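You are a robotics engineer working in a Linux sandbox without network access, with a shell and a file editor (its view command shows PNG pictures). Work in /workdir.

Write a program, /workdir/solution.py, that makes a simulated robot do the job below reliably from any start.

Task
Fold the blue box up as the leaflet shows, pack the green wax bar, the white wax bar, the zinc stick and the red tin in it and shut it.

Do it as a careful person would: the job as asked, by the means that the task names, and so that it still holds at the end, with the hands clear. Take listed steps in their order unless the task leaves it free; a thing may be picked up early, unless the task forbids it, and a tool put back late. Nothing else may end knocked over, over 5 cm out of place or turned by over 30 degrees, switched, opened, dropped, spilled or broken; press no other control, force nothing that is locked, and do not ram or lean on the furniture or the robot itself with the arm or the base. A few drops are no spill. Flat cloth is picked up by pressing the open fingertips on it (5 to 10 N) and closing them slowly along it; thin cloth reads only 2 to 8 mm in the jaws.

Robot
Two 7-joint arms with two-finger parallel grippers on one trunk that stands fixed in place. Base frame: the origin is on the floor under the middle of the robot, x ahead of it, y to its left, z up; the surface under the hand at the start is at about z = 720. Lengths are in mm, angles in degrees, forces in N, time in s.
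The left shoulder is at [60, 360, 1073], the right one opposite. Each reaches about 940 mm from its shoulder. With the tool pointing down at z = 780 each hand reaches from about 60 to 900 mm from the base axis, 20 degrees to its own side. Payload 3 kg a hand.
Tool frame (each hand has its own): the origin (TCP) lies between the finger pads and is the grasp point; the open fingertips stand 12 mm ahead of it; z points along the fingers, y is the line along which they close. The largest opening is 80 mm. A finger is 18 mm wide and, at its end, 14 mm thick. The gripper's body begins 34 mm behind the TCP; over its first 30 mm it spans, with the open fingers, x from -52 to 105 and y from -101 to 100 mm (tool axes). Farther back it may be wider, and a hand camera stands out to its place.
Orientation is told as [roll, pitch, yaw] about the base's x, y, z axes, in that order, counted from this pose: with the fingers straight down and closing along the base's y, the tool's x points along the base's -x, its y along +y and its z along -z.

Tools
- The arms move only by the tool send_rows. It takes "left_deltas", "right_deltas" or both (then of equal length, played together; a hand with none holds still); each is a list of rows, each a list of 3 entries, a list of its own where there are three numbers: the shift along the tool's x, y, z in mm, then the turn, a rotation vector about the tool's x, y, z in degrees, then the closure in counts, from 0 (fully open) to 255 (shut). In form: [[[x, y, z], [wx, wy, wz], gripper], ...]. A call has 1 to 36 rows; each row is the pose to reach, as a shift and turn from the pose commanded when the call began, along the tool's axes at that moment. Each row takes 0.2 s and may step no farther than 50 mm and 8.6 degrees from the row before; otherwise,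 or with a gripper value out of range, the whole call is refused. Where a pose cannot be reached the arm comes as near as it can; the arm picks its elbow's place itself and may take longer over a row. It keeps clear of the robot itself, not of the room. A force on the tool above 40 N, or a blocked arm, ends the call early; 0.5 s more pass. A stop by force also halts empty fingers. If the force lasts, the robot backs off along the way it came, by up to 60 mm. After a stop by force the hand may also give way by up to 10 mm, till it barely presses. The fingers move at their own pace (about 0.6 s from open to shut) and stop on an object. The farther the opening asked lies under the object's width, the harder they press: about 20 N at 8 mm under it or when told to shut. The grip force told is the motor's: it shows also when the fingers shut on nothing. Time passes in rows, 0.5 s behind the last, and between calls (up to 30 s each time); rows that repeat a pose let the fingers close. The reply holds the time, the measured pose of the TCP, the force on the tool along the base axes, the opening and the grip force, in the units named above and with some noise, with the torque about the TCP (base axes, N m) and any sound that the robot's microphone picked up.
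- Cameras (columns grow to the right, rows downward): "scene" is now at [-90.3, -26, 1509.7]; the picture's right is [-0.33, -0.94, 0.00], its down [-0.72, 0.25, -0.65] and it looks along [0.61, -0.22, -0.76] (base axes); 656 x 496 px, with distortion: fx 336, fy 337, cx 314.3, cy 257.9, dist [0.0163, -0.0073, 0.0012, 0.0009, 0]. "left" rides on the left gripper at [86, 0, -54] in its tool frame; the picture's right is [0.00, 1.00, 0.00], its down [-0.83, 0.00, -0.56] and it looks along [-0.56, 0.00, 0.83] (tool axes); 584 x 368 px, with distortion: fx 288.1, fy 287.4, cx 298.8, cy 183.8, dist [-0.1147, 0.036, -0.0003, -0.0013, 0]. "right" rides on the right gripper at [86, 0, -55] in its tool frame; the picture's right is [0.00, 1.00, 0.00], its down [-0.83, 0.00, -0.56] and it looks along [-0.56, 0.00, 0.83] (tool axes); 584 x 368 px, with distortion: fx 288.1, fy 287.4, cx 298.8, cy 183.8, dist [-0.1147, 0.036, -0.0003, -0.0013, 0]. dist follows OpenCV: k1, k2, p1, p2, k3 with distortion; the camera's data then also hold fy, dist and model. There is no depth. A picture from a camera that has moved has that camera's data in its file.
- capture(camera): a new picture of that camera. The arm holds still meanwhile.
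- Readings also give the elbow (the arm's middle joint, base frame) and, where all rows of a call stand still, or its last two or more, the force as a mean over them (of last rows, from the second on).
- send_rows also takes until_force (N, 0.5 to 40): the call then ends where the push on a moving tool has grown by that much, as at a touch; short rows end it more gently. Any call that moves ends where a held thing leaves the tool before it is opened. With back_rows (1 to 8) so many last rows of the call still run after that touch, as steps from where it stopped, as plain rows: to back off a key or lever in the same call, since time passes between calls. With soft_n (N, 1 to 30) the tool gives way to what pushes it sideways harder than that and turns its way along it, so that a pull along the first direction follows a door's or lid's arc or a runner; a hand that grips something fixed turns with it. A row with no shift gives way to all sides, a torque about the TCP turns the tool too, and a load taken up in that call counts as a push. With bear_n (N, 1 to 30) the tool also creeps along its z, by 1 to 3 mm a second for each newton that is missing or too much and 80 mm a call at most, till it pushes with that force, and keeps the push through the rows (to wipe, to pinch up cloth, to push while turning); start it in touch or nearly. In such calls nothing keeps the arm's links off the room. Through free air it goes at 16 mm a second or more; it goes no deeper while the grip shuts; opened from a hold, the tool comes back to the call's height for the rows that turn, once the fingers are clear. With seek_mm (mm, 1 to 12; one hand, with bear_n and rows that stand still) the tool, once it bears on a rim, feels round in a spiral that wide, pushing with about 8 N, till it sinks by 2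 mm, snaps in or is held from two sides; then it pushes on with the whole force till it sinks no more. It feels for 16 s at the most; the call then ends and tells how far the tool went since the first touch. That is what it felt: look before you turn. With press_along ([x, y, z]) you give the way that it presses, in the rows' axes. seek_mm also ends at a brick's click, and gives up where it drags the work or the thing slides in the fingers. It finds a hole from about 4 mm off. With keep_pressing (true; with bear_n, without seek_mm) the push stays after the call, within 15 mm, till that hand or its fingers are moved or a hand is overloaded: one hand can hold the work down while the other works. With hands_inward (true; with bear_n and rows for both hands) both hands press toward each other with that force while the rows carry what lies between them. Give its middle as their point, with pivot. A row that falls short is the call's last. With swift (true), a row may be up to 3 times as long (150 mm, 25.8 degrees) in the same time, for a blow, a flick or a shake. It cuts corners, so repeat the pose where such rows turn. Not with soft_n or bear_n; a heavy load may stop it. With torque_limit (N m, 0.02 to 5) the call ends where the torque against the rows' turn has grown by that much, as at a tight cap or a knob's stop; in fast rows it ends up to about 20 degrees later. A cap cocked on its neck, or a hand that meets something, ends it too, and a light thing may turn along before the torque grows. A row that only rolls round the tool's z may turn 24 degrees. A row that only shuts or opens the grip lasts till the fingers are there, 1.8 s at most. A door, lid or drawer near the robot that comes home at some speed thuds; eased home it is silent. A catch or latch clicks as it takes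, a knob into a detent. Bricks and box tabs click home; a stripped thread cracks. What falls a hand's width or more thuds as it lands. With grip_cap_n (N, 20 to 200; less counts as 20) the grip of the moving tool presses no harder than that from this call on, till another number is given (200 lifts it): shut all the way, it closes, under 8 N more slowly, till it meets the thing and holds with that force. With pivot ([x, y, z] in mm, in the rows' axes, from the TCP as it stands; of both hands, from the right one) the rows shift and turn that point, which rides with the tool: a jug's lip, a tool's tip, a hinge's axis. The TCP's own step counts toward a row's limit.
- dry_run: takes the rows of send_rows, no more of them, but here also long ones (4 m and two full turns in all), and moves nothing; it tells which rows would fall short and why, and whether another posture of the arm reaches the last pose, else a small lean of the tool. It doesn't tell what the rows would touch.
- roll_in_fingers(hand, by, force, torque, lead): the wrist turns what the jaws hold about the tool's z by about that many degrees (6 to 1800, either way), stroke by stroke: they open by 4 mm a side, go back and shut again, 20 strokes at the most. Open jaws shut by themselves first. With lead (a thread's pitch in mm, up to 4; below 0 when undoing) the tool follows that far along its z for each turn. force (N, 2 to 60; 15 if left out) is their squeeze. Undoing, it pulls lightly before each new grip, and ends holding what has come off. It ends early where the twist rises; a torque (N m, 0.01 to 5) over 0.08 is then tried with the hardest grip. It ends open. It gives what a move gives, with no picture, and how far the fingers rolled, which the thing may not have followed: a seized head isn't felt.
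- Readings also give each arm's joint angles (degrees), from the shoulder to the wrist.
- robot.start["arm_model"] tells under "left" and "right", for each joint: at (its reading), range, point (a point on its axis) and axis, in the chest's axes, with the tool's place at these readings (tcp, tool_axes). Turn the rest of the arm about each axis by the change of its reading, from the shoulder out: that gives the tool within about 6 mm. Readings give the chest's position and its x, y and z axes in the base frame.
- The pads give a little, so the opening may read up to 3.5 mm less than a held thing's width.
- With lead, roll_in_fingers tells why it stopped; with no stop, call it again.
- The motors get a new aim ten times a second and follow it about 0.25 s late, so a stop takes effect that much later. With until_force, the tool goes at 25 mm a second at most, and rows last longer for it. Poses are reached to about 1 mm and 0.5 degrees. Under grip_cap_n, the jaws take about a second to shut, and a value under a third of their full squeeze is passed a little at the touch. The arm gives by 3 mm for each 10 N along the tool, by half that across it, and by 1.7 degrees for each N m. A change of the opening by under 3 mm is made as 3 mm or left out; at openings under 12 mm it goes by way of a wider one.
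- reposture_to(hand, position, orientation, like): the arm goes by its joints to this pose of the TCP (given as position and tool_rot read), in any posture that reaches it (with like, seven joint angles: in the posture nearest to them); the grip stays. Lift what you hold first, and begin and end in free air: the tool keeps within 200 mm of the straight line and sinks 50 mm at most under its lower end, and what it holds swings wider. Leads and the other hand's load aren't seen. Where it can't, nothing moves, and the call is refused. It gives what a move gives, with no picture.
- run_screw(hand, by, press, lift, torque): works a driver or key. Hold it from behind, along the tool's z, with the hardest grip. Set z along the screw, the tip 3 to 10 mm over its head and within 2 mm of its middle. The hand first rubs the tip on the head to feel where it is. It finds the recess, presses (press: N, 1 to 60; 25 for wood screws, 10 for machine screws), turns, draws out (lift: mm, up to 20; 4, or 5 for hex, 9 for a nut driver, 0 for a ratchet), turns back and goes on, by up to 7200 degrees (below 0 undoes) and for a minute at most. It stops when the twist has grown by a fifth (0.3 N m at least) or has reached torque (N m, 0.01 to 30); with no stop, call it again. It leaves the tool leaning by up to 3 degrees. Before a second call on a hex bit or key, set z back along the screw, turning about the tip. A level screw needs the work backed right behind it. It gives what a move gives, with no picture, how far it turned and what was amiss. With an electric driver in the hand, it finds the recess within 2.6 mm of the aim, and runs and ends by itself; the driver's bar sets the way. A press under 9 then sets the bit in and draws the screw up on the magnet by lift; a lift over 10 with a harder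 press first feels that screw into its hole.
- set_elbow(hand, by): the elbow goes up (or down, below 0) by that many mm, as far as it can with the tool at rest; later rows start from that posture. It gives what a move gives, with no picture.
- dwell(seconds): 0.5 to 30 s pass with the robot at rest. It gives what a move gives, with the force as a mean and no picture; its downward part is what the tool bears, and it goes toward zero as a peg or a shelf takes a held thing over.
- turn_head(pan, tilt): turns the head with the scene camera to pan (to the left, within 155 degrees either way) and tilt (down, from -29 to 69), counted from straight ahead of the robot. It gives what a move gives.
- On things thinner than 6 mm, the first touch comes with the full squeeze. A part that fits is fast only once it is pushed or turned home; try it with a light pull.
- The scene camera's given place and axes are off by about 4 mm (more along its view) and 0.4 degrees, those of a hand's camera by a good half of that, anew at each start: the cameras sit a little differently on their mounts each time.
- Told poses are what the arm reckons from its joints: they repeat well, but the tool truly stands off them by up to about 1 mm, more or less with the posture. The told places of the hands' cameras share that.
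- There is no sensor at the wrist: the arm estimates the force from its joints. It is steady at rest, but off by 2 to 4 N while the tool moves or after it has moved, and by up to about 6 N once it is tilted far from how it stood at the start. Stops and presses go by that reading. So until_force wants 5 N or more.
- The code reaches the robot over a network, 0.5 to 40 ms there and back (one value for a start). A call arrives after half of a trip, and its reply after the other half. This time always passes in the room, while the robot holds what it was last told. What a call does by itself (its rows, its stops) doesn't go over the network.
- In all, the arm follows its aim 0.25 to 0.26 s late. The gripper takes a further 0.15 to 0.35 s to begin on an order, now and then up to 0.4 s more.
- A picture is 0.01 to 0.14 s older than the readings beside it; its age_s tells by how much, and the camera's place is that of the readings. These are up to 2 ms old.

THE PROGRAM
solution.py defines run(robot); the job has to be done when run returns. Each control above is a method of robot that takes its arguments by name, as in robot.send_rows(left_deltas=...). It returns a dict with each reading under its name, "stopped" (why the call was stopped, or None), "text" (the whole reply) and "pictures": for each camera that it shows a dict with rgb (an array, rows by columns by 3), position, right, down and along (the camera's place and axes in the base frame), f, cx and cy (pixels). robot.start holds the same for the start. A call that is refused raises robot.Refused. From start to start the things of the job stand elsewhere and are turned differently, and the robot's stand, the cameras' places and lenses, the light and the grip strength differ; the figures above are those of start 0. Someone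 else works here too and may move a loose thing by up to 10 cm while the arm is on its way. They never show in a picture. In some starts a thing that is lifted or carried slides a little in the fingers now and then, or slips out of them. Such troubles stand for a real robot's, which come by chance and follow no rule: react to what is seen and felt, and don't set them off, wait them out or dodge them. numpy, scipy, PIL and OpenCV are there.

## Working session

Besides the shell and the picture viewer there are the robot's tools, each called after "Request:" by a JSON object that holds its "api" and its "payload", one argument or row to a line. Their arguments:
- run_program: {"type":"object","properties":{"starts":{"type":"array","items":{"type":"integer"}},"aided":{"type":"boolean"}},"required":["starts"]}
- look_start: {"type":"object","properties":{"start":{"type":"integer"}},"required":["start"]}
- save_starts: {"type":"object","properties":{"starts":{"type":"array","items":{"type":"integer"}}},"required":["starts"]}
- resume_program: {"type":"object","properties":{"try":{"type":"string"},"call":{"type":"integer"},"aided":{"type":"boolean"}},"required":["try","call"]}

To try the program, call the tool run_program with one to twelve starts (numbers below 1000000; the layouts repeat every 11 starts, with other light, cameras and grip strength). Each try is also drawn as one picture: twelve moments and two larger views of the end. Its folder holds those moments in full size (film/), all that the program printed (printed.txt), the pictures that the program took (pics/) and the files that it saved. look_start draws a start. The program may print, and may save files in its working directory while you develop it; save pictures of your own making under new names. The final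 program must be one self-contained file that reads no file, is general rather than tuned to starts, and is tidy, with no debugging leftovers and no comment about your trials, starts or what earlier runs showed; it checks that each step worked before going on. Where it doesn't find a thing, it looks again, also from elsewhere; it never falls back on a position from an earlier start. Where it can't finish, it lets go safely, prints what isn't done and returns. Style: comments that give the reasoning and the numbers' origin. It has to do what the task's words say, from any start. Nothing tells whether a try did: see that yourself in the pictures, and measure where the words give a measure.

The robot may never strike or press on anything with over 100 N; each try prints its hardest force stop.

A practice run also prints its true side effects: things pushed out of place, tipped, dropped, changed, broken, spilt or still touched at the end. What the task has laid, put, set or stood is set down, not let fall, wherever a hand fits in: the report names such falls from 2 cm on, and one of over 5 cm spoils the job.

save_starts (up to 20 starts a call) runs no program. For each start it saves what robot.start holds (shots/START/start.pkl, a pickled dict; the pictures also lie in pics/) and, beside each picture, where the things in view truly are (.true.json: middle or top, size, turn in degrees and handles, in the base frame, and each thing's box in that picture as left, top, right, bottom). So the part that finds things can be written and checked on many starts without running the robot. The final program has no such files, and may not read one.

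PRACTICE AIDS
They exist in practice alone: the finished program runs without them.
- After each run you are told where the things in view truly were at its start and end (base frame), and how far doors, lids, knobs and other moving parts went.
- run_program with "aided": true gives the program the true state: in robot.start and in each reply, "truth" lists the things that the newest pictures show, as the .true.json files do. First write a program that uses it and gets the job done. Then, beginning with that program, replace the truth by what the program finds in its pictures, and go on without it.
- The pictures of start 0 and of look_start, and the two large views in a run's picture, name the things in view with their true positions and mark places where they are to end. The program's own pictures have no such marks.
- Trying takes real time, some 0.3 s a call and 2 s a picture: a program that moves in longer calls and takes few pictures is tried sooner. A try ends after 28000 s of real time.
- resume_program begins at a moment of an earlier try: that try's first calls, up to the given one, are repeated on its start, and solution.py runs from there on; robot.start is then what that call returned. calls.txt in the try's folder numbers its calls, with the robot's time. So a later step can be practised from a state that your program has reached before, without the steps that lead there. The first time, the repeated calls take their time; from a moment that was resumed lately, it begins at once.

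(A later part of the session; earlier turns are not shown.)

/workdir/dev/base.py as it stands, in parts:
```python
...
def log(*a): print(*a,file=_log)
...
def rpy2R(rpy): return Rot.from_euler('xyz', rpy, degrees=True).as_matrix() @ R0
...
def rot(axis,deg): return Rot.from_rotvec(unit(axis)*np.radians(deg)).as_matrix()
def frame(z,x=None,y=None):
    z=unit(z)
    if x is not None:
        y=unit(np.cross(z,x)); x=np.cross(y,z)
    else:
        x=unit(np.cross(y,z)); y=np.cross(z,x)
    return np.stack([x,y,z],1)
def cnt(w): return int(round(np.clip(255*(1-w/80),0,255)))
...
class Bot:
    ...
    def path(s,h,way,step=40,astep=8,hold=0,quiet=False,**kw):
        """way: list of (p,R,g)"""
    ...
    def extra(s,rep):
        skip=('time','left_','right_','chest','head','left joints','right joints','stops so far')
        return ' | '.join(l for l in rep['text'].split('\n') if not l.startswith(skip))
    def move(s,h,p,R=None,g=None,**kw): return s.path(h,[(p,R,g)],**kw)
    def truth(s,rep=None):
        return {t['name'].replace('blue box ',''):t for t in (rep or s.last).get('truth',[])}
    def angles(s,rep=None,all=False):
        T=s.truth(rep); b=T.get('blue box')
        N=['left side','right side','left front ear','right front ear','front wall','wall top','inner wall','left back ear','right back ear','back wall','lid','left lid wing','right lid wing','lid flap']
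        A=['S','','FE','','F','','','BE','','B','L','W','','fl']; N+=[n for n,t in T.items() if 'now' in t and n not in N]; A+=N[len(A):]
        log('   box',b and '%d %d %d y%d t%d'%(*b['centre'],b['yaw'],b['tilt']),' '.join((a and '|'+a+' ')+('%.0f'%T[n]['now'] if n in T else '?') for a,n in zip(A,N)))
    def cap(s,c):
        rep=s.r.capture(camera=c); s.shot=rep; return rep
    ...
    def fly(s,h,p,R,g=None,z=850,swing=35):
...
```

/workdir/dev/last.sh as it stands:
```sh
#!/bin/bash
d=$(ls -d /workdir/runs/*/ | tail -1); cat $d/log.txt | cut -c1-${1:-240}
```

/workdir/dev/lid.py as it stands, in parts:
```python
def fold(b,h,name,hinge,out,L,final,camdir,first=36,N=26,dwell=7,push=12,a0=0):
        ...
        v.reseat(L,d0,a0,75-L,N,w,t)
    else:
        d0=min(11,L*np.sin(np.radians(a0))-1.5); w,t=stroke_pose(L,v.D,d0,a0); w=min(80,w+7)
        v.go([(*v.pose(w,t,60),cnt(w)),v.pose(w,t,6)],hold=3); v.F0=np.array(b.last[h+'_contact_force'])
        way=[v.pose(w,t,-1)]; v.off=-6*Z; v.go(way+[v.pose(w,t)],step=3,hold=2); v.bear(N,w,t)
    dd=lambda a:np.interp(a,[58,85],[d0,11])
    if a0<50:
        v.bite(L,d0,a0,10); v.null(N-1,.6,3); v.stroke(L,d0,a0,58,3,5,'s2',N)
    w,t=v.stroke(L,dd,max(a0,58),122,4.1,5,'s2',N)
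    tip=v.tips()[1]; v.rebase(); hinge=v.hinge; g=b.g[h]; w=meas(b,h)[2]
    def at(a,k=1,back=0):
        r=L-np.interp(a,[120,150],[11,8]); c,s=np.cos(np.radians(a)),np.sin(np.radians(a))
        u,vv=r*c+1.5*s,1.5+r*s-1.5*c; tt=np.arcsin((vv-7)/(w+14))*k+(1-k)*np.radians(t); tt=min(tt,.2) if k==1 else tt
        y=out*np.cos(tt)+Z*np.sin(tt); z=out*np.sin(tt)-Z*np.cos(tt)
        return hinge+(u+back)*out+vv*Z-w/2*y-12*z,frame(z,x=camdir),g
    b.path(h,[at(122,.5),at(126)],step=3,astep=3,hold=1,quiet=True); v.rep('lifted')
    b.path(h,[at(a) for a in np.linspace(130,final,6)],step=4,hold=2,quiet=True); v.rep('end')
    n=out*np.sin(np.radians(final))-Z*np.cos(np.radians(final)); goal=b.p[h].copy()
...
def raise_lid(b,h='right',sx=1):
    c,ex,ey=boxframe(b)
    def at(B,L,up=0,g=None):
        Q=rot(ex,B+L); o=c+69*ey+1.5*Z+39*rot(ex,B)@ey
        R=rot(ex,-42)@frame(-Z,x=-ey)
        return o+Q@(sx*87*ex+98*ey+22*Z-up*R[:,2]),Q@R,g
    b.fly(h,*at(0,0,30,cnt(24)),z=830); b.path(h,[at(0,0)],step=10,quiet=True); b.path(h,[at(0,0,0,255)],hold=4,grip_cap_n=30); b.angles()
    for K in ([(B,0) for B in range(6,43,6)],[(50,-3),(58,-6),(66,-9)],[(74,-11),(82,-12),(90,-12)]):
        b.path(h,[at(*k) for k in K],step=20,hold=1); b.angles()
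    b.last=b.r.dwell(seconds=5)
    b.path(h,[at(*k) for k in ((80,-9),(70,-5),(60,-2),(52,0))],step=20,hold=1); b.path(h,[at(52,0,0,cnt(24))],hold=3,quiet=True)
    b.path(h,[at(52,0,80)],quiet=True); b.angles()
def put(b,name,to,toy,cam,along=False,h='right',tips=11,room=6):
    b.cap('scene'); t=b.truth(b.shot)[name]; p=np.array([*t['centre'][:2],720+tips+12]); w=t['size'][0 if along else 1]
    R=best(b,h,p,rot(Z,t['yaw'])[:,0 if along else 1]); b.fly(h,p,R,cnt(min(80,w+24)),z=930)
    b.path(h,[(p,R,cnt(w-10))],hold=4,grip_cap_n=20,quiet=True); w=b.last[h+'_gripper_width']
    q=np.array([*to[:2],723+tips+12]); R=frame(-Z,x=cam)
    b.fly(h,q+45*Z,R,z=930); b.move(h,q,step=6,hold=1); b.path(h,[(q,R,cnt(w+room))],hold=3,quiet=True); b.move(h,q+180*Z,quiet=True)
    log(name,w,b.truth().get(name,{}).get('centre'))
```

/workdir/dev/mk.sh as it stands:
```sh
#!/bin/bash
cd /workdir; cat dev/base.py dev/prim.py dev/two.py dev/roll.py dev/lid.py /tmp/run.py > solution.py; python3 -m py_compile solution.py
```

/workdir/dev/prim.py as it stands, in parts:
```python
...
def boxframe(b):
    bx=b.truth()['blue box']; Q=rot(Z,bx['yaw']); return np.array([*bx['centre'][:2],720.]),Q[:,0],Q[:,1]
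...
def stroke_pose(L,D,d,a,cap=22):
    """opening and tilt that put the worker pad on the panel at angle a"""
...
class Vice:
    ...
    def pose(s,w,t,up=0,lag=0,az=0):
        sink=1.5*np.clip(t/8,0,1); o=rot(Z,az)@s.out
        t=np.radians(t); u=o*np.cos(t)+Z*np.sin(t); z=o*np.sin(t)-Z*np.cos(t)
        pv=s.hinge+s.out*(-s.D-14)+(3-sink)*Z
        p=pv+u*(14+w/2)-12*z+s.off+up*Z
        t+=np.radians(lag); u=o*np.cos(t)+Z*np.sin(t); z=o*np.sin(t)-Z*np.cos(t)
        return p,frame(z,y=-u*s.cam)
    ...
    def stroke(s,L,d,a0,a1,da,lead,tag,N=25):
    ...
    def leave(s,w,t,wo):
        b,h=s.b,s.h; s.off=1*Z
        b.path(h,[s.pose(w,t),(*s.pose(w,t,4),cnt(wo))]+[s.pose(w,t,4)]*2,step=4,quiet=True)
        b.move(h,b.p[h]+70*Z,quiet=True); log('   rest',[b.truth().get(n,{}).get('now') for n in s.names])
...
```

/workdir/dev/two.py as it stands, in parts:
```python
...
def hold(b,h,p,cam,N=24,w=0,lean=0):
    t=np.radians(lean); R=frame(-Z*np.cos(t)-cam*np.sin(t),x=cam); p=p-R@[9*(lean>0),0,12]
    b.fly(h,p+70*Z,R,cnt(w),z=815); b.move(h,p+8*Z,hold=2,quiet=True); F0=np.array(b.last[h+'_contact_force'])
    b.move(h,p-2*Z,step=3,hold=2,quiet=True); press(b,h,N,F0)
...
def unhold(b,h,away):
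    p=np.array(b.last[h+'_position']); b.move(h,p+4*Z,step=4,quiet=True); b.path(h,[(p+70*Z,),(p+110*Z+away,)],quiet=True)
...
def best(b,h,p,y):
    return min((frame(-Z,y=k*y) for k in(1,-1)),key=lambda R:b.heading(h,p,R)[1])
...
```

```bash
cd /workdir
python3 - <<'E'
s=open('/workdir/dev/lid.py').read()
s=s[:s.index("def put(")]+'''def put(b,name,to,cam,along=False,h='right',tips=11,room=6,tilt=0):
    b.cap('scene'); t=b.truth(b.shot).get(name) or KNOWN[name]; p=np.array([*t['centre'][:2],720+tips+5]); w=t['size'][0 if along else 1]
    T=rot([0,1,0],tilt)
    R=best(b,h,p,rot(Z,t['yaw'])[:,0 if along else 1])@T; p=p-7*R[:,2]; b.fly(h,p,R,cnt(min(80,w+24)),z=900)
    b.path(h,[(p,R,cnt(w-10))],hold=4,grip_cap_n=20,quiet=True); w=b.last[h+'_gripper_width']
    R=frame(-Z,x=cam)@T; q=np.array([*to[:2],723+tips+5])-7*R[:,2]
    b.fly(h,q+45*Z,R,z=900); b.move(h,q,step=6,hold=1); b.path(h,[(q,R,cnt(w+room))],hold=3,quiet=True); b.move(h,q+150*Z,quiet=True)
    log(name,w,b.truth().get(name,{}).get('centre'))
def shut(b,B0,h='right'):
    c,ex,ey=boxframe(b)
    def at(th,back=0):
        L=max(np.interp(th,[B0,B0+40],[0,9]),th-91); B=th-L; t=np.interp(th,[65,150],[25,0]); Q=rot(ex,th)
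        C=c+69*ey+1.5*Z+39*rot(ex,B)@ey+Q@(128*ey-(1.5+back)*Z); K=C-20*rot(ex,max(th,90-t))@ey
        R=rot(ex,-t)@frame(-Z,x=ey); return K-R@[-9,0,12],R,cnt(60)
    b.fly(h,*at(B0,18),z=900); F0=np.array(b.last[h+'_contact_force'])
    def go(A):
        b.path(h,[at(a) for a in A],step=15,hold=1,quiet=True); log(A[-1],np.round((b.last[h+'_contact_force']-F0)@np.stack([ex,ey,Z],1)),b.extra(b.last)); b.angles()
    go(np.linspace(B0,70,6)); go([80,90,100]); go([107,115])
    unhold(b,'left',-100*ey)
    for A in ([122,130],[135,140],[145,150],[155,160],[165,170],[175,180],[182,184]): go(A)
    b.last=b.r.dwell(seconds=10); b.angles()
    b.move(h,b.p[h]+15*Z,step=3); b.angles(); b.move(h,b.p[h]+100*Z+60*ey,step=15); b.angles()
'''
open('/workdir/dev/lid.py','w').write(s)
E
cat > /tmp/run.py <<'E'
KNOWN={'red tin':dict(centre=[753,-478],yaw=0,size=[48,48]),'green wax bar':dict(centre=[791,-640],yaw=-62,size=[75,48]),'white wax bar':dict(centre=[692,-739],yaw=4,size=[75,48]),'zinc stick':dict(centre=[601,-691],yaw=80,size=[70,27])}
def run(robot):
  try:
    b=Bot(robot); c,ex,ey=boxframe(b); h='right'
    unhold(b,'left',-150*ey)
    put(b,'green wax bar',c-42*ex-11*ey,ey); put(b,'white wax bar',c+42*ex-11*ey,ey)
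    p=c-11*ey+27*Z; b.path(h,[(p+100*Z,None,255)]*3+[(p,)],quiet=True); b.path(h,[(p,None,cnt(w)) for w in(8,14,20,26,32)],hold=2); b.path(h,[(p,None,cnt(20))]*2+[(p+150*Z,)],quiet=True)
    put(b,'zinc stick',c+46*ey,ey,along=True,tilt=15); put(b,'red tin',c-11*ey,ex)
    b.cap('scene'); b.angles(); c,ex,ey=boxframe(b)
    hold(b,'left',c-65.5*ey+42*Z,-ey,N=12,w=80,lean=38)
    b.cap('scene')
    shut(b,37)
    b.last=b.r.dwell(seconds=5); b.cap('scene'); b.angles()
  except (Halt,Slip): pass
E
dev/mk.sh; tail -1 runs/060_start7/calls.txt
```

```text
381 802.0 s capture
```

Request:
{"api": "resume_program", "payload": {
  "try": "060_start7",
  "call": 381,
  "aided": true
}}

```text
start 7: the program crashed; ended at 894 s after 51 calls; force stops 0; side effects: none; picture: runs/061_start7/film.png
truly, at the start (base frame, mm): blue box middle [628.0, -283.0, 721.0], turned -91.0 degrees; green wax bar middle [508.0, -56.0, 732.0], turned -62.0 degrees; blue box inside top [629.0, -283.0, 723.0], turned -91.0 degrees; white wax bar middle [599.0, 6.0, 732.0], turned 4.0 degrees; zinc stick middle [561.0, -484.0, 733.0], turned 80.0 degrees; red tin middle [762.0, -463.0, 731.0], turned 30.0 degrees; blue box left side middle [630.0, -172.0, 721.0], turned to 0.0 degrees (shut 90.0, open 0.0); blue box left front ear middle [540.0, -171.0, 721.0], turned to 0.0 degrees (shut 90.0, open 0.0); blue box left back ear middle [718.0, -174.0, 721.0], turned to 0.0 degrees (shut 90.0, open 0.0); blue box right front ear middle [536.0, -393.0, 721.0], turned to 0.0 degrees (shut 90.0, open 0.0); blue box inner wall middle [494.0, -281.0, 721.0], turned to 0.0 degrees (shut 90.0, open 0.0); blue box left lid wing middle [804.0, -185.0, 721.0], turned to 0.0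 degrees (shut 90.0, open 0.0); blue box wall top middle [516.0, -281.0, 721.0], turned to -0.0 degrees (shut 90.0, open 0.0); blue box front wall middle [539.0, -282.0, 721.0], turned to -0.0 degrees (shut 90.0, open 0.0); blue box right side middle [626.0, -394.0, 721.0], turned to 0.0 degrees (shut 90.0, open 0.0); blue box back wall middle [716.0, -285.0, 721.0], turned to -0.0 degrees (shut 90.0, open 0.0)
truly, at the end (base frame, mm): blue box middle [561.0, -207.0, 721.0], turned -166.0 degrees; green wax bar middle [597.0, -186.0, 735.0], turned 104.0 degrees; blue box inside top [561.0, -208.0, 723.0], turned -166.0 degrees; white wax bar middle [510.0, -210.0, 735.0], turned 104.0 degrees; zinc stick middle [565.0, -256.0, 736.0], turned -166.0 degrees; red tin middle [548.0, -200.0, 747.0], turned 13.0 degrees; blue box wall top middle [545.0, -143.0, 760.0], turned to 94.3 degrees (shut 90.0, open 0.0); blue box inner wall middle [546.0, -146.0, 741.0], turned to 84.6 degrees (shut 90.0, open 0.0); blue box front wall middle [544.0, -139.0, 741.0], turned to 89.3 degrees (shut 90.0, open 0.0); blue box right front ear middle [479.0, -159.0, 741.0], turned to 89.5 degrees (shut 90.0, open 0.0); blue box right side middle [472.0, -229.0, 741.0], turned to 89.9 degrees (shut 90.0, open 0.0); blue box right back ear middle [509.0, -286.0, 741.0], turned to 92.6 degrees (shut 90.0, open 0.0); blue box left side middle [650.0, -184.0, 741.0], turned to 89.5 degrees (shut 90.0, open 0.0); blue box left back ear middle [644.0, -252.0, 741.0], turned to 94.7 degrees (shut 90.0, open 0.0); blue box back wall middle [581.0, -289.0, 733.0], turned to 35.9 degrees (shut 90.0, open 0.0); blue box lid middle [598.0, -355.0, 782.0], turned to -0.4 degrees (shut 90.0, open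 0.0)
truly, parts that move: blue box left side turns from 90 (shut) to 0 (open) degrees: 0 at the start, 0 to 89.7 on the way, 89.5 at the end; blue box left front ear turns from 90 (shut) to 0 (open) degrees: 0 at the start, 0 to 0 on the way, 0 at the end; blue box left back ear turns from 90 (shut) to 0 (open) degrees: 0 at the start, 0 to 94.7 on the way, 94.7 at the end; blue box right front ear turns from 90 (shut) to 0 (open) degrees: 0 at the start, 0 to 89.5 on the way, 89.5 at the end; blue box inner wall turns from 90 (shut) to 0 (open) degrees: 0 at the start, 0 to 84.6 on the way, 84.6 at the end; blue box left lid wing turns from 90 (shut) to 0 (open) degrees: 0 at the start, 0 to 154 on the way, 91.6 at the end; blue box wall top turns from 90 (shut) to 0 (open) degrees: -0 at the start, -0 to 94.4 on the way, 94.3 at the end; blue box front wall turns from 90 (shut) to 0 (open) degrees: -0 at the start, -0 to 90.6 on the way, 89.3 at the end
Traceback (most recent call last):
  File "solution.py", line 404, in run
    hold(b,'left',c-65.5*ey+42*Z,-ey,N=12,w=80,lean=38)
    ~~~~^^^^^^^^^^^^^^^^^^^^^^^^^^^^^^^^^^^^^^^^^^^^^^^
  File "solution.py", line 215, in hold
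    b.fly(h,p+70*Z,R,cnt(w),z=815); b.move(h,p+8*Z,hold=2,quiet=True); F0=np.array(b.last[h+'_contact_force'])
    ~~~~~^^^^^^^^^^^^^^^^^^^^^^^^^
  File "solution.py", line 73, in fly
    s.last=s.r.reposture_to(hand=h,position=top.tolist(),orientation=R2rpy(R).tolist(),like=q); s.p[h],s.R[h]=top,R
           ~~~~~~~~~~~~~~~~^^^^^^^^^^^^^^^^^^^^^^^^^^^^^^^^^^^^^^^^^^^^^^^^^^^^^^^^^^^^^^^^^^^
Refused: it found no way there; nothing moved
```

```bash
cd /workdir; dev/last.sh 200 | sed 's/|S.*|BE /|BE /; s/D[0-9.]* \[.*//' | grep -v ^fly
```

```text
t824.2 right [ 591.1 -190.2  746. ] err [0.  0.3 0.1] 0.2 F [2.0, 1.4, 0.9] w 46.8 
green wax bar 46.8 [593.0, -188.0, 735.0]
t843.7 right [ 509.6 -210.5  746. ] err [ 0.2 -0.3 -0.1] 0.2 F [0.8, 1.7, -0.4] w 46.8 
white wax bar 46.8 [510.0, -211.0, 735.0]
t852.6 right [ 550.3 -200.3  747. ] err [-0.1  0.2 11.8] 0.4 F [1.9, 1.8, -0.5] w 31.6 
t872.3 right [ 563.7 -253.9  745.8] err [-0.4 -0.   0.3] 0.2 F [1.8, 0.7, 0.2] w 68.2 
zinc stick 68.2 [565.0, -256.0, 736.0]
t890.3 right [ 550.3 -200.3  746. ] err [2.5 0.8 9.8] 0.5 F [-0.7, 0.6, 22.7] w 46.6 
red tin 46.4 [548.0, -200.0, 747.0]
   box 561 -207 721 y-166 t0 |BE 95 93 |B 36 |L -0 |W 92 90 |fl ?
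```

```bash
cd /workdir; awk '$2>843 && $2<853' runs/061_start7/calls.txt; python3 - <<'E'
s=open('/tmp/run.py').read()
s=s.replace("""    unhold(b,'left',-150*ey)
    put(b,'green wax bar',c-42*ex-11*ey,ey); put(b,'white wax bar',c+42*ex-11*ey,ey)
""","").replace("b.path(h,[(p+100*Z,None,255)]*3+[(p,)],quiet=True)","b.path(h,[(p+40*Z,None,255)],hold=6);b.move(h,p,step=10)")
s=s.replace("    hold(b,'left'","    b.move(h,b.p[h]+250*ey)\n    hold(b,'left'")
open('/tmp/run.py','w').write(s)
E
dev/mk.sh
```

```text
403 843.7 s send_rows
404 845.8 s send_rows
405 847.2 s send_rows
406 849.5 s send_rows
407 852.6 s send_rows
```

Request:
{"api": "resume_program", "payload": {
  "try": "061_start7",
  "call": 405,
  "aided": true
}}

```text
start 7: the program ran to its end; ended at 946 s after 53 calls; force stops 2, the hardest at 61 N; side effects: kit box lid is still touched; kit box flap is still touched; picture: runs/062_start7/film.png
truly, at the start (base frame, mm): blue box middle [628.0, -283.0, 721.0], turned -91.0 degrees; green wax bar middle [508.0, -56.0, 732.0], turned -62.0 degrees; blue box inside top [629.0, -283.0, 723.0], turned -91.0 degrees; white wax bar middle [599.0, 6.0, 732.0], turned 4.0 degrees; zinc stick middle [561.0, -484.0, 733.0], turned 80.0 degrees; red tin middle [762.0, -463.0, 731.0], turned 30.0 degrees; blue box left side middle [630.0, -172.0, 721.0], turned to 0.0 degrees (shut 90.0, open 0.0); blue box left front ear middle [540.0, -171.0, 721.0], turned to 0.0 degrees (shut 90.0, open 0.0); blue box left back ear middle [718.0, -174.0, 721.0], turned to 0.0 degrees (shut 90.0, open 0.0); blue box right front ear middle [536.0, -393.0, 721.0], turned to 0.0 degrees (shut 90.0, open 0.0); blue box inner wall middle [494.0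, -281.0, 721.0], turned to 0.0 degrees (shut 90.0, open 0.0); blue box left lid wing middle [804.0, -185.0, 721.0], turned to 0.0 degrees (shut 90.0, open 0.0); blue box wall top middle [516.0, -281.0, 721.0], turned to -0.0 degrees (shut 90.0, open 0.0); blue box front wall middle [539.0, -282.0, 721.0], turned to -0.0 degrees (shut 90.0, open 0.0); blue box right side middle [626.0, -394.0, 721.0], turned to 0.0 degrees (shut 90.0, open 0.0); blue box back wall middle [716.0, -285.0, 721.0], turned to -0.0 degrees (shut 90.0, open 0.0)
truly, at the end (base frame, mm): blue box middle [552.0, -203.0, 779.0], turned -166.0 degrees; green wax bar middle [602.0, -166.0, 767.0], turned 104.0 degrees; blue box inside top [552.0, -203.0, 782.0], turned -166.0 degrees; white wax bar middle [493.0, -193.0, 767.0], turned 104.0 degrees; zinc stick middle [554.0, -205.0, 811.0], turned -166.0 degrees; red tin middle [544.0, -174.0, 755.0], turned 13.0 degrees; blue box lid middle [556.0, -219.0, 939.0], turned to 0.2 degrees (shut 90.0, open 0.0); blue box back wall middle [560.0, -235.0, 857.0], turned to 42.8 degrees (shut 90.0, open 0.0); blue box lid flap middle [553.0, -208.0, 987.0], turned to 172.0 degrees (shut 90.0, open 0.0); blue box left lid wing middle [637.0, -184.0, 939.0], turned to 91.6 degrees (shut 90.0, open 0.0); blue box left back ear middle [624.0, -203.0, 844.0], turned to 94.8 degrees (shut 90.0, open 0.0); blue box right back ear middle [489.0, -237.0, 845.0], turned to 92.7 degrees (shut 90.0, open 0.0); blue box right lid wing middle [468.0, -226.0, 939.0], turned to 89.6 degrees (shut 90.0, open 0.0); blue box left side middle [637.0, -165.0, 790.0], turned to 89.7 degrees (shut 90.0, open 0.0); blue box right side middle [459.0, -209.0, 790.0], turned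 to 89.8 degrees (shut 90.0, open 0.0); blue box wall top middle [536.0, -138.0, 744.0], turned to 94.8 degrees (shut 90.0, open 0.0)
truly, parts that move: blue box left side turns from 90 (shut) to 0 (open) degrees: 0 at the start, 0 to 89.7 on the way, 89.7 at the end; blue box left front ear turns from 90 (shut) to 0 (open) degrees: 0 at the start, 0 to 0 on the way, 0 at the end; blue box left back ear turns from 90 (shut) to 0 (open) degrees: 0 at the start, 0 to 97.7 on the way, 94.8 at the end; blue box right front ear turns from 90 (shut) to 0 (open) degrees: 0 at the start, 0 to 0 on the way, 0 at the end; blue box inner wall turns from 90 (shut) to 0 (open) degrees: 0 at the start, 0 to 0 on the way, 0 at the end; blue box left lid wing turns from 90 (shut) to 0 (open) degrees: 0 at the start, 0 to 91.7 on the way, 91.6 at the end; blue box wall top turns from 90 (shut) to 0 (open) degrees: -0 at the start, -0 to 94.9 on the way, 94.8 at the end; blue box front wall turns from 90 (shut) to 0 (open) degrees: -0 at the start, -0 to 90 on the way, 89.3 at the end
```

```bash
cd /workdir; dev/last.sh 200 | sed 's/|S.*|BE /|BE /; s/D[0-9.]* \[.*//' | grep -v ^fly
```

```text
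t849.5 right [ 551.3 -198.3  787. ] err [ 0.4  0.  -0.1] 0.4 F [1.6, 2.3, 0.4] w 13.0 
t850.9 right [ 551.3 -198.3  747. ] err [0.4 0.1 0.4] 0.4 F [2.0, 1.4, -0.9] w 0.0 
t853.2 right [ 551.3 -198.3  747. ] err [0.4 0.1 0. ] 0.4 F [1.7, 0.8, -0.8] w 32.0 
t873.7 right [ 564.7 -251.9  745.8] err [-0.1 -0.   1.4] 0.4 F [1.5, 1.3, 3.7] w 68.2 
zinc stick 68.2 [566.0, -254.0, 736.0]
t892.9 right [ 551.3 -198.3  746. ] err [-0.3  0.2  0. ] 0.3 F [1.6, 1.2, -0.7] w 46.4 
red tin 46.4 [550.0, -197.0, 734.0]
   box 554 -209 721 y-166 t0 |BE 95 93 |B 36 |L -0 |W 92 90 |fl ?
t898.0 right [ 611.8 -440.9  896. ] err [-0.2  0.1 -0.1] 0.5 F [1.7, 1.4, -1.8] w 52.4 
hold left [-0.9  1.2  9.8]
   box 554 -209 721 y-166 t0 |BE 95 93 |B 36 |L -0 |W 92 ? |fl 101
70.0 [ 1. -2. -1.] 
   box 552 -204 721 y-166 t0 |BE ? 92 |B 63 |L 4 |W 92 90 |fl 101
100 [ 1. -1. -1.] 
   box 551 -199 721 y-166 t0 |BE 95 ? |B 88 |L 7 |W 92 90 |fl 101
115 [ 1. -1. -1.] 
   box 546 -179 721 y-166 t0 |BE 95 ? |B 91 |L 8 |W 92 90 |fl 101
130 [ 2. -1.  0.] 
   box 539 -150 721 y-166 t0 |BE 95 93 |B 90 |L 7 |W 92 90 |fl 101
140 [ 3. -1.  1.] 
   box 535 -134 721 y-166 t0 |BE 95 93 |B 90 |L 6 |W 92 90 |fl 101
150 [2. 1. 2.] 
   box 533 -127 721 y-166 t0 |BE 95 94 |B 91 |L 9 |W 92 90 |fl 144
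160 [3. 0. 2.] 
   box 530 -115 721 y-166 t0 |BE 95 94 |B 91 |L 9 |W 92 90 |fl 164
170 [ 4. -0. 11.] 
   box 528 -109 721 y-166 t0 |BE 95 94 |B 91 |L 9 |W 92 90 |fl 170
180 [ 4. -1.  4.] stopped in row 3 (right hand): the force on the tool passed its limit at 48 N (the readings are from after the stop); the commanded pose is now the measured one
   box 528 -108 721 y-166 t0 |BE 98 97 |B 91 |L 9 |W 92 90 |fl 171
184 [ 3. -1. -2.] stopped in row 3 (right hand): the force on the tool passed its limit at 61 N (the readings are from after the stop); the commanded pose is now the measured one
   box 529 -107 722 y-166 t0 |BE 96 95 |B 91 |L 10 |W 92 90 |fl 172
   box 528 -107 722 y-166 t0 |BE 95 93 |B 91 |L 10 |W 92 90 |fl 172
t938.4 right [ 552.5 -178.8  808.7] err [-0.7 -0.6  0.2] 0.3 F [1.8, 1.0, -1.5] w 59.6 
   box 528 -108 729 y-166 t6 |BE 95 93 |B 85 |L 9 |W 92 90 |fl 172
t940.6 right [ 567.  -237.   908.7] err [-1.   0.1  1.2] 0.4 F [1.3, 0.5, -1.6] w 59.6 
   box 552 -203 779 y-166 t58 |BE 95 93 |B 42 |L 0 |W 92 90 |fl 172
   box 552 -203 779 y-166 t58 |BE 95 93 |B 43 |L 0 |W 92 90 |fl 172
```

```bash
cd /workdir
ls runs/062_start7/pics runs/062_start7/film; grep -A1 'fly left' runs/062_start7/log.txt; awk '$2>897 && $2<915' runs/062_start7/calls.txt;  python3 - <<'E'
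import cv2,glob,numpy as np
f=sorted(glob.glob('/workdir/runs/062_start7/pics/*scene.png'))
ims=[cv2.resize(cv2.imread(x)[170:330,200:400],None,fx=3,fy=3,interpolation=cv2.INTER_CUBIC) for x in f[-3:-1]]
cv2.imwrite('/tmp/o.png',np.hstack(ims))
E
```

```text
runs/062_start7/film:
00_802s.png
01_846s.png
02_846s.png
03_856s.png
04_878s.png
05_878s.png
06_896s.png
07_896s.png
08_904s.png
09_946s.png
10_946s.png
11_946s.png

runs/062_start7/pics:
475_scene.json
475_scene.png
486_scene.json
486_scene.png
497_scene.json
497_scene.png
503_scene.json
503_scene.png
523_scene.json
523_scene.png
fly left [ 538. -145.  847.] 1.5s [ -0.  53.  42. 109. -51.   3.  -4.] [0.7 0.1 0. ] 
hold left [-0.9  1.2  9.8]
433 898.0 s send_rows
434 899.5 s reposture_to
435 900.9 s send_rows
436 902.6 s send_rows
437 903.8 s send_rows
438 903.8 s capture
439 905.1 s send_rows
440 908.1 s reposture_to
441 909.2 s send_rows
442 912.4 s send_rows
443 914.4 s send_rows
```

View /tmp/o.png

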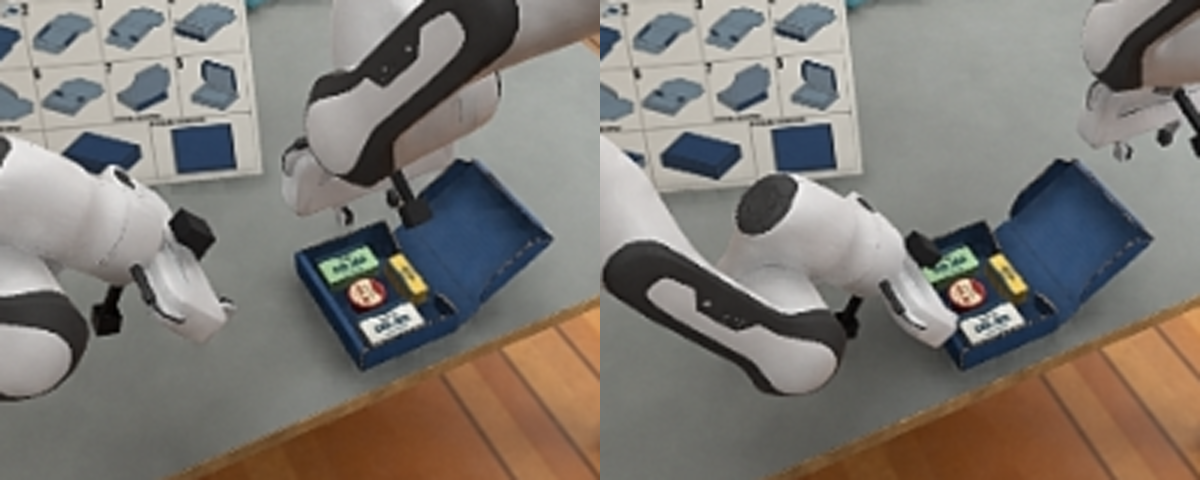

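```bash
cd /workdir; python3 - <<'E'
s=open('/workdir/dev/lid.py').read()
s=s[:s.index("def shut(")]+'''def shut(b,B0,h='right'):
    c,ex,ey=boxframe(b)
    R=rot(ex,33)@frame(-Z,x=-ey); p=c-71*ey+20*ex+35*Z-R@[-9,0,12]
    b.fly('left',p-15*ey,R,0,z=830); b.move('left',p,step=5)
    def at(th,back=0):
        L=max(np.interp(th,[B0,B0+40],[0,7]),th-91); B=th-L; t=np.interp(th,[110,175],[22,0]); Q=rot(ex,th); d=np.interp(th,[95,150],[20,42])
        C=c+69*ey+1.5*Z+39*rot(ex,B)@ey+Q@(128*ey-(1.5+back)*Z); K=C-d*rot(ex,max(th,90-t))@ey-20*ex
        R=rot(ex,-t)@frame(-Z,x=ey); return K-R@[-9,0,12],R,cnt(70)
    b.fly(h,*at(B0,18),z=900); F0=np.array(b.last[h+'_contact_force'])
    def go(A):
        b.path(h,[at(a) for a in A],step=15,hold=1,quiet=True); log(A[-1],np.round((b.last[h+'_contact_force']-F0)@np.stack([ex,ey,Z],1)),b.last['left_contact_force'],b.extra(b.last)); b.angles()
        if b.last['stopped']: raise Halt
    go(np.linspace(B0,70,6)); go([80,90,100]); go([107,115])
    for A in ([122,130],[135,140],[145,150],[155,160],[165,170],[175,180],[182,184]): go(A)
    b.last=b.r.dwell(seconds=10); b.angles()
    b.move(h,b.p[h]+15*Z,step=3); b.angles(); b.move(h,b.p[h]+100*Z+60*ey,step=15); b.angles()
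'''
open('/workdir/dev/lid.py','w').write(s)
E
cat > /tmp/run.py <<'E'
def run(robot):
  try:
    b=Bot(robot)
    shut(b,37)
    b.last=b.r.dwell(seconds=5); b.cap('scene'); b.angles()
  except (Halt,Slip): pass
E
dev/mk.sh
```

```text
(no output)
```

Request:
{"api": "resume_program", "payload": {
  "try": "062_start7",
  "call": 433,
  "aided": true
}}

```text
start 7: the program ran to its end; ended at 942 s after 21 calls; force stops 0; side effects: kit box front is still touched; kit box lid is still touched; picture: runs/063_start7/film.png
truly, at the start (base frame, mm): blue box middle [628.0, -283.0, 721.0], turned -91.0 degrees; green wax bar middle [508.0, -56.0, 732.0], turned -62.0 degrees; blue box inside top [629.0, -283.0, 723.0], turned -91.0 degrees; white wax bar middle [599.0, 6.0, 732.0], turned 4.0 degrees; zinc stick middle [561.0, -484.0, 733.0], turned 80.0 degrees; red tin middle [762.0, -463.0, 731.0], turned 30.0 degrees; blue box left side middle [630.0, -172.0, 721.0], turned to 0.0 degrees (shut 90.0, open 0.0); blue box left front ear middle [540.0, -171.0, 721.0], turned to 0.0 degrees (shut 90.0, open 0.0); blue box left back ear middle [718.0, -174.0, 721.0], turned to 0.0 degrees (shut 90.0, open 0.0); blue box right front ear middle [536.0, -393.0, 721.0], turned to 0.0 degrees (shut 90.0, open 0.0); blue box inner wall middle [494.0, -281.0, 721.0], turned to 0.0 degrees (shut 90.0, open 0.0); blue box left lid wing middle [804.0, -185.0, 721.0], turned to 0.0 degrees (shut 90.0, open 0.0); blue box wall top middle [516.0, -281.0, 721.0], turned to -0.0 degrees (shut 90.0, open 0.0); blue box front wall middle [539.0, -282.0, 721.0], turned to -0.0 degrees (shut 90.0, open 0.0); blue box right side middle [626.0, -394.0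, 721.0], turned to 0.0 degrees (shut 90.0, open 0.0); blue box back wall middle [716.0, -285.0, 721.0], turned to -0.0 degrees (shut 90.0, open 0.0)
truly, at the end (base frame, mm): blue box middle [554.0, -209.0, 721.0], turned -166.0 degrees; green wax bar middle [607.0, -184.0, 735.0], turned 104.0 degrees; blue box inside top [554.0, -211.0, 723.0], turned -166.0 degrees; white wax bar middle [499.0, -213.0, 735.0], turned 104.0 degrees; zinc stick middle [566.0, -254.0, 736.0], turned -166.0 degrees; red tin middle [550.0, -197.0, 734.0], turned 14.0 degrees; blue box wall top middle [538.0, -145.0, 760.0], turned to 94.4 degrees (shut 90.0, open 0.0); blue box front wall middle [537.0, -142.0, 741.0], turned to 89.3 degrees (shut 90.0, open 0.0); blue box lid flap middle [560.0, -236.0, 862.0], turned to 100.5 degrees (shut 90.0, open 0.0); blue box lid middle [570.0, -273.0, 812.0], turned to 58.1 degrees (shut 90.0, open 0.0); blue box left lid wing middle [650.0, -238.0, 809.0], turned to 91.6 degrees (shut 90.0, open 0.0); blue box right side middle [465.0, -231.0, 741.0], turned to 89.9 degrees (shut 90.0, open 0.0); blue box right lid wing middle [482.0, -280.0, 809.0], turned to 89.6 degrees (shut 90.0, open 0.0); blue box left side middle [643.0, -187.0, 741.0], turned to 89.6 degrees (shut 90.0, open 0.0); blue box back wall middle [573.0, -287.0, 738.0], turned to 55.5 degrees (shut 90.0, open 0.0); blue box left back ear middle [637.0, -257.0, 741.0], turned to 88.2 degrees (shut 90.0, open 0.0)
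truly, parts that move: blue box left side turns from 90 (shut) to 0 (open) degrees: 0 at the start, 0 to 89.6 on the way, 89.6 at the end; blue box left front ear turns from 90 (shut) to 0 (open) degrees: 0 at the start, 0 to 0 on the way, 0 at the end; blue box left back ear turns from 90 (shut) to 0 (open) degrees: 0 at the start, 0 to 94.7 on the way, 88.2 at the end; blue box right front ear turns from 90 (shut) to 0 (open) degrees: 0 at the start, 0 to 89.5 on the way, 89.5 at the end; blue box inner wall turns from 90 (shut) to 0 (open) degrees: 0 at the start, 0 to 84.6 on the way, 84.6 at the end; blue box left lid wing turns from 90 (shut) to 0 (open) degrees: 0 at the start, 0 to 91.7 on the way, 91.6 at the end; blue box wall top turns from 90 (shut) to 0 (open) degrees: -0 at the start, -0 to 94.4 on the way, 94.4 at the end; blue box front wall turns from 90 (shut) to 0 (open) degrees: -0 at the start, -0 to 89.3 on the way, 89.3 at the end
```

```bash
cd /workdir; dev/last.sh 200 | sed 's/|S.*|BE /|BE /; s/D[0-9.]* \[.*//' | grep -v ^fly
```

```text
t901.6 left [ 514.  -131.3  760.2] err [-0.  -0.1  0. ] 0.2 F [0.7, -0.8, -0.4] w 80.0 
70.0 [-2. -0.  0.] [1.3, 0.3, 0.4] 
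   box 554 -210 721 y-166 t0 |BE ? ? |B 65 |L 4 |W 92 90 |fl 101
100 [-2.  2.  0.] [1.3, 0.3, 0.5] 
   box 554 -209 721 y-166 t0 |BE ? ? |B 91 |L 9 |W 92 90 |fl 101
115 [-0.  2.  2.] [0.6, 1.5, 0.2] 
   box 554 -209 722 y-166 t0 |BE ? ? |B 91 |L 24 |W 92 90 |fl 101
130 [-1.  0.  0.] [0.4, 1.7, 0.2] 
   box 554 -209 721 y-166 t0 |BE ? ? |B 91 |L 39 |W 92 90 |fl 101
140 [0. 1. 2.] [-0.2, 1.0, 0.2] 
   box 554 -209 721 y-166 t0 |BE ? ? |B 91 |L 49 |W 92 90 |fl 101
150 [-0.  2.  1.] [-0.7, 0.8, 0.3] 
   box 554 -209 721 y-166 t0 |BE 95 ? |B 91 |L 59 |W 92 ? |fl 101
160 [1. 0. 1.] [-0.7, 0.8, 0.5] 
   box 554 -209 721 y-166 t0 |BE 95 ? |B 91 |L 69 |W 92 ? |fl 101
170 [-1.  1.  2.] [-1.0, 1.2, 0.6] 
   box 554 -209 721 y-166 t0 |BE 95 ? |B 91 |L 79 |W 92 ? |fl 101
180 [ 2. -1.  3.] [-0.4, 0.4, 1.0] 
   box 554 -209 721 y-166 t0 |BE 95 ? |B 91 |L 89 |W 92 ? |fl 101
184 [ 3. -0.  7.] [-0.5, 0.5, 1.1] 
   box 554 -209 721 y-166 t0 |BE 95 ? |B 91 |L 92 |W 92 ? |fl 101
   box 554 -209 721 y-166 t0 |BE 95 ? |B 91 |L 92 |W 92 ? |fl 101
t934.1 right [ 571.3 -195.8  783. ] err [-0.4 -0.9 -0.7] 0.1 F [2.5, 1.9, 0.4] w 70.4 
   box 554 -209 721 y-166 t0 |BE 95 ? |B 90 |L 84 |W 92 ? |fl 101
t936.3 right [ 585.8 -254.1  883. ] err [ 0.2 -0.3 -0.8] 0.2 F [2.5, 1.0, 0.4] w 70.4 
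   box 554 -209 721 y-166 t0 |BE ? ? |B ? |L 58 |W 92 90 |fl 100
   box 554 -209 721 y-166 t0 |BE ? ? |B ? |L 58 |W 92 90 |fl 100
```

```bash
cd /workdir
awk '$2>600 && $2<620' runs/059_start7/calls.txt
python3 - <<'E'
s=open('/workdir/dev/lid.py').read()
s=s.replace("""    w,t=v.stroke(L,dd,max(a0,58),122,4.1,5,'s2',N)
""","""    w,t=v.stroke(L,dd,max(a0,58),min(final,122),4.1,5,'s2',N)
    if final<122:
        b.last=b.r.dwell(seconds=dwell); wo,to=stroke_pose(L,v.D,11,55); v.off=v.off*[1,1,.3]
        v.go([v.pose(w,t),(*v.pose(wo,t),cnt(wo))],step=4,hold=2); v.leave(wo,t,wo+8); return
""")
s=s.replace("b.path(h,[at(*k) for k in ((80,-9),(70,-5),(60,-2),(52,0))],step=20,hold=1); b.path(h,[at(52,0,0,cnt(24))],hold=3,quiet=True)\n    b.path(h,[at(52,0,80)]","b.path(h,[at(*k) for k in ((80,-9),(70,-5),(60,-2))],step=20,hold=1); b.path(h,[at(60,-2,0,cnt(24))],hold=3,quiet=True)\n    b.path(h,[at(60,-2,80)]")
s=s[:s.index("def shut(")]+'''def shut(b,B0,h='right',f0=60):
    c,ex,ey=boxframe(b); M=np.stack([ex,ey,Z],1)
    def left(y,z,lean):
        R=rot(ex,lean)@frame(-Z,x=-ey); return c+y*ey+22*ex+z*Z-R@[-9,0,12],R,0
    b.fly('left',*left(-86,37,36),z=830); b.path('left',[left(-70,37,36)],step=5)
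    def at(th,back=0,d=None,t=None):
        L=max(np.interp(th,[B0,B0+40],[0,7]),th-90); B=th-L; t=t or np.interp(th,[164,180],[30,16]); Q=rot(ex,th)
        R=rot(ex,-t)@frame(-Z,x=ex); fw=rot(ex,-t)@-ey
        C=c+69*ey+1.5*Z+39*rot(ex,B)@ey+Q@(128*ey-(1.5+back)*Z)-22*ex
        K=C-np.interp(th,[60,100,150],[14,18,46])*rot(ex,max(th,90-t))@ey-14*fw
        if th>180-t: K=C-(d or 60)*Q@ey
        return K-40*fw-12*R[:,2],R,0
    b.fly(h,*at(B0,18),z=900); F0=np.array(b.last[h+'_contact_force'])
    def rep(tag):
        log(tag,*[np.round((np.array(b.last[k+'_position'])+rpy2R(b.last[k+'_tool_rot'])@q-c)@M,1) for k,q in(('right',[0,-40,12]),('left',[-9,0,12]))],np.round((b.last[h+'_contact_force']-F0)@M),np.round(b.last['left_contact_force']@M),b.extra(b.last)); b.angles()
        if b.last['stopped']: raise Halt
    def go(A,**k): b.path(h,[at(a,**k) for a in A],step=15,hold=1,quiet=True); rep(A[-1])
    def tight(th):
        t=np.radians(np.interp(th,[164,180],[30,16])); return at(th,d=128-(69-(71-80*np.cos(t)))/np.cos(np.radians(180-th)))
    go(np.linspace(B0,70,6)); go([80,90,100]); go([110,120,130]); go([140,150,157,163.5])
    b.path(h,[tight(163.5)],step=3,hold=1,quiet=True); rep('tight')
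    b.path('left',[left(-88,40,36),left(-84,49,15),left(-76,49,15)],step=8,quiet=True); rep('ready'); b.cap('left')
    for k in ((-70,47.5),(-63,45),(-56,44.5)): b.path('left',[left(*k,15)],step=3,hold=1,quiet=True); rep('tuck')
    for A in ([165,167],[169,171]): b.path(h,[tight(a) for a in A],step=3,hold=1,quiet=True); rep(A[-1])
    b.path('left',[left(-80,46,15),left(-110,50,30)],step=8,quiet=True); rep('away')
    for A in ([174,177],[180,183]): b.path(h,[tight(a) for a in A],step=3,hold=1,quiet=True); rep(A[-1])
    b.last=b.r.dwell(seconds=8); b.angles()
    b.move(h,b.p[h]+15*Z+3*ey,step=3); b.angles(); b.move(h,b.p[h]+100*Z+60*ey,step=15); b.angles()
'''
open('/workdir/dev/lid.py','w').write(s)
E
cat > /tmp/run.py <<'E'
KNOWN={'red tin':dict(centre=[753,-478],yaw=0,size=[48,48]),'green wax bar':dict(centre=[791,-640],yaw=-62,size=[75,48]),'white wax bar':dict(centre=[692,-739],yaw=4,size=[75,48]),'zinc stick':dict(centre=[601,-691],yaw=80,size=[70,27])}
def run(robot):
  try:
    b=Bot(robot); h='right'
    c,ex,ey=boxframe(b); fold(b,'right','left lid wing',c-87*ex+175*ey,-ex,31,158,ey,a0=29)
    c,ex,ey=boxframe(b); fold(b,'right','right lid wing',c+87*ex+175*ey,ex,31,158,ey,a0=85)
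    c,ex,ey=boxframe(b); fold(b,'right','lid flap',c+236*ey,ey,30,104,ex)
    b.cap('scene'); b.angles()
    raise_lid(b); c,ex,ey=boxframe(b)
    unhold(b,'left',-150*ey)
    put(b,'green wax bar',c-42*ex-11*ey,ey); put(b,'white wax bar',c+42*ex-11*ey,ey)
    p=c-11*ey+27*Z; b.path(h,[(p+40*Z,None,255)],hold=6,grip_cap_n=200); b.move(h,p,step=10); b.path(h,[(p,None,cnt(w)) for w in(8,14,20,26,32)],hold=2); b.path(h,[(p,None,cnt(20))]*2+[(p+150*Z,)],quiet=True)
    put(b,'zinc stick',c+46*ey,ey,along=True,tilt=15); put(b,'red tin',c-11*ey,ex)
    b.move(h,b.p[h]+250*ey); b.cap('scene'); log('SHUT')
    shut(b,b.truth()['back wall']['now'])
    b.last=b.r.dwell(seconds=15); b.cap('scene'); b.angles()
  except (Halt,Slip): pass
E
dev/mk.sh
```

```text
291 606.1 s dwell
292 607.6 s send_rows
293 608.6 s send_rows
294 609.5 s send_rows
295 612.9 s reposture_to
296 614.6 s send_rows
297 617.8 s send_rows
298 619.3 s send_rows
```

Request:
{"api": "resume_program", "payload": {
  "try": "059_start7",
  "call": 294,
  "aided": true
}}

```text
start 7: the program ran to its end; ended at 622 s after 8 calls; force stops 1, the hardest at 49 N; side effects: kit box roll is still touched; kit box lid is still touched; picture: runs/064_start7/film.png
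truly, at the start (base frame, mm): blue box middle [628.0, -283.0, 721.0], turned -91.0 degrees; green wax bar middle [508.0, -56.0, 732.0], turned -62.0 degrees; blue box inside top [629.0, -283.0, 723.0], turned -91.0 degrees; white wax bar middle [599.0, 6.0, 732.0], turned 4.0 degrees; zinc stick middle [561.0, -484.0, 733.0], turned 80.0 degrees; red tin middle [762.0, -463.0, 731.0], turned 30.0 degrees; blue box left side middle [630.0, -172.0, 721.0], turned to 0.0 degrees (shut 90.0, open 0.0); blue box left front ear middle [540.0, -171.0, 721.0], turned to 0.0 degrees (shut 90.0, open 0.0); blue box left back ear middle [718.0, -174.0, 721.0], turned to 0.0 degrees (shut 90.0, open 0.0); blue box right front ear middle [536.0, -393.0, 721.0], turned to 0.0 degrees (shut 90.0, open 0.0); blue box inner wall middle [494.0, -281.0, 721.0], turned to 0.0 degrees (shut 90.0, open 0.0); blue box left lid wing middle [804.0, -185.0, 721.0], turned to 0.0 degrees (shut 90.0, open 0.0); blue box wall top middle [516.0, -281.0, 721.0], turned to -0.0 degrees (shut 90.0, open 0.0); blue box front wall middle [539.0, -282.0, 721.0], turned to -0.0 degrees (shut 90.0, open 0.0); blue box right side middle [626.0, -394.0, 721.0], turned to 0.0 degrees (shut 90.0, open 0.0); blue box back wall middle [716.0, -285.0, 721.0], turned to -0.0 degrees (shut 90.0, open 0.0)
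truly, at the end (base frame, mm): blue box middle [551.0, -212.0, 722.0], turned -167.0 degrees; green wax bar middle [791.0, -640.0, 732.0], turned -62.0 degrees; blue box inside top [552.0, -213.0, 723.0], turned -167.0 degrees; white wax bar middle [692.0, -739.0, 732.0], turned 4.0 degrees; zinc stick middle [601.0, -691.0, 733.0], turned 80.0 degrees; blue box wall top middle [536.0, -147.0, 760.0], turned to 93.9 degrees (shut 90.0, open 0.0); blue box left lid wing middle [688.0, -359.0, 729.0], turned to 30.6 degrees (shut 90.0, open 0.0); blue box front wall middle [535.0, -144.0, 741.0], turned to 89.3 degrees (shut 90.0, open 0.0); blue box lid middle [590.0, -379.0, 721.0], turned to 0.0 degrees (shut 90.0, open 0.0); blue box left back ear middle [633.0, -258.0, 741.0], turned to 94.7 degrees (shut 90.0, open 0.0); blue box lid flap middle [608.0, -457.0, 722.0], turned to 0.1 degrees (shut 90.0, open 0.0); blue box right side middle [462.0, -233.0, 741.0], turned to 89.9 degrees (shut 90.0, open 0.0); blue box left side middle [640.0, -191.0, 741.0], turned to 89.6 degrees (shut 90.0, open 0.0); blue box back wall middle [571.0, -298.0, 722.0], turned to -0.0 degrees (shut 90.0, open 0.0); blue box right back ear middle [498.0, -291.0, 741.0], turned to 92.6 degrees (shut 90.0, open 0.0); blue box right lid wing middle [505.0, -402.0, 736.0], turned to 85.0 degrees (shut 90.0, open 0.0)
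truly, parts that move: blue box left side turns from 90 (shut) to 0 (open) degrees: 0 at the start, 0 to 89.6 on the way, 89.6 at the end; blue box left front ear turns from 90 (shut) to 0 (open) degrees: 0 at the start, 0 to 0 on the way, 0 at the end; blue box left back ear turns from 90 (shut) to 0 (open) degrees: 0 at the start, 0 to 94.8 on the way, 94.7 at the end; blue box right front ear turns from 90 (shut) to 0 (open) degrees: 0 at the start, 0 to 0 on the way, 0 at the end; blue box inner wall turns from 90 (shut) to 0 (open) degrees: 0 at the start, 0 to 86.9 on the way, 85.1 at the end; blue box left lid wing turns from 90 (shut) to 0 (open) degrees: 0 at the start, 0 to 55.7 on the way, 30.6 at the end; blue box wall top turns from 90 (shut) to 0 (open) degrees: -0 at the start, -0 to 93.9 on the way, 93.9 at the end; blue box front wall turns from 90 (shut) to 0 (open) degrees: -0 at the start, -0 to 90.6 on the way, 89.3 at the end
```

```bash
cd /workdir; dev/last.sh 200 | sed 's/|S.*|BE /|BE /; s/D[0-9.]* \[.*//' | grep -v '^fly\|^t[0-9]\|^s1\|^lifted\|^end' | tr '\n' '@' | sed 's/@   box/ ;/g' | tr '@' '\n' | tr -s ' '
```

```text
left lid wing
s2 t620 in (-52.8 1.1) out (20.6 11.7) tilt 8.2 w 60.2/58.0 gf 9 F -0 1 25 [55.7] 
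s2 t622 in (-52.5 2.7) out (24.0 19.1) tilt 12.1 w 64.2/54.9 gf 0 F -0 2 2 [30.6] 
STOP t622 in (-52.5 2.7) out (24.0 19.1) tilt 12.1 w 64.2/54.9 gf 0 F -0 2 2 [30.6] 
```

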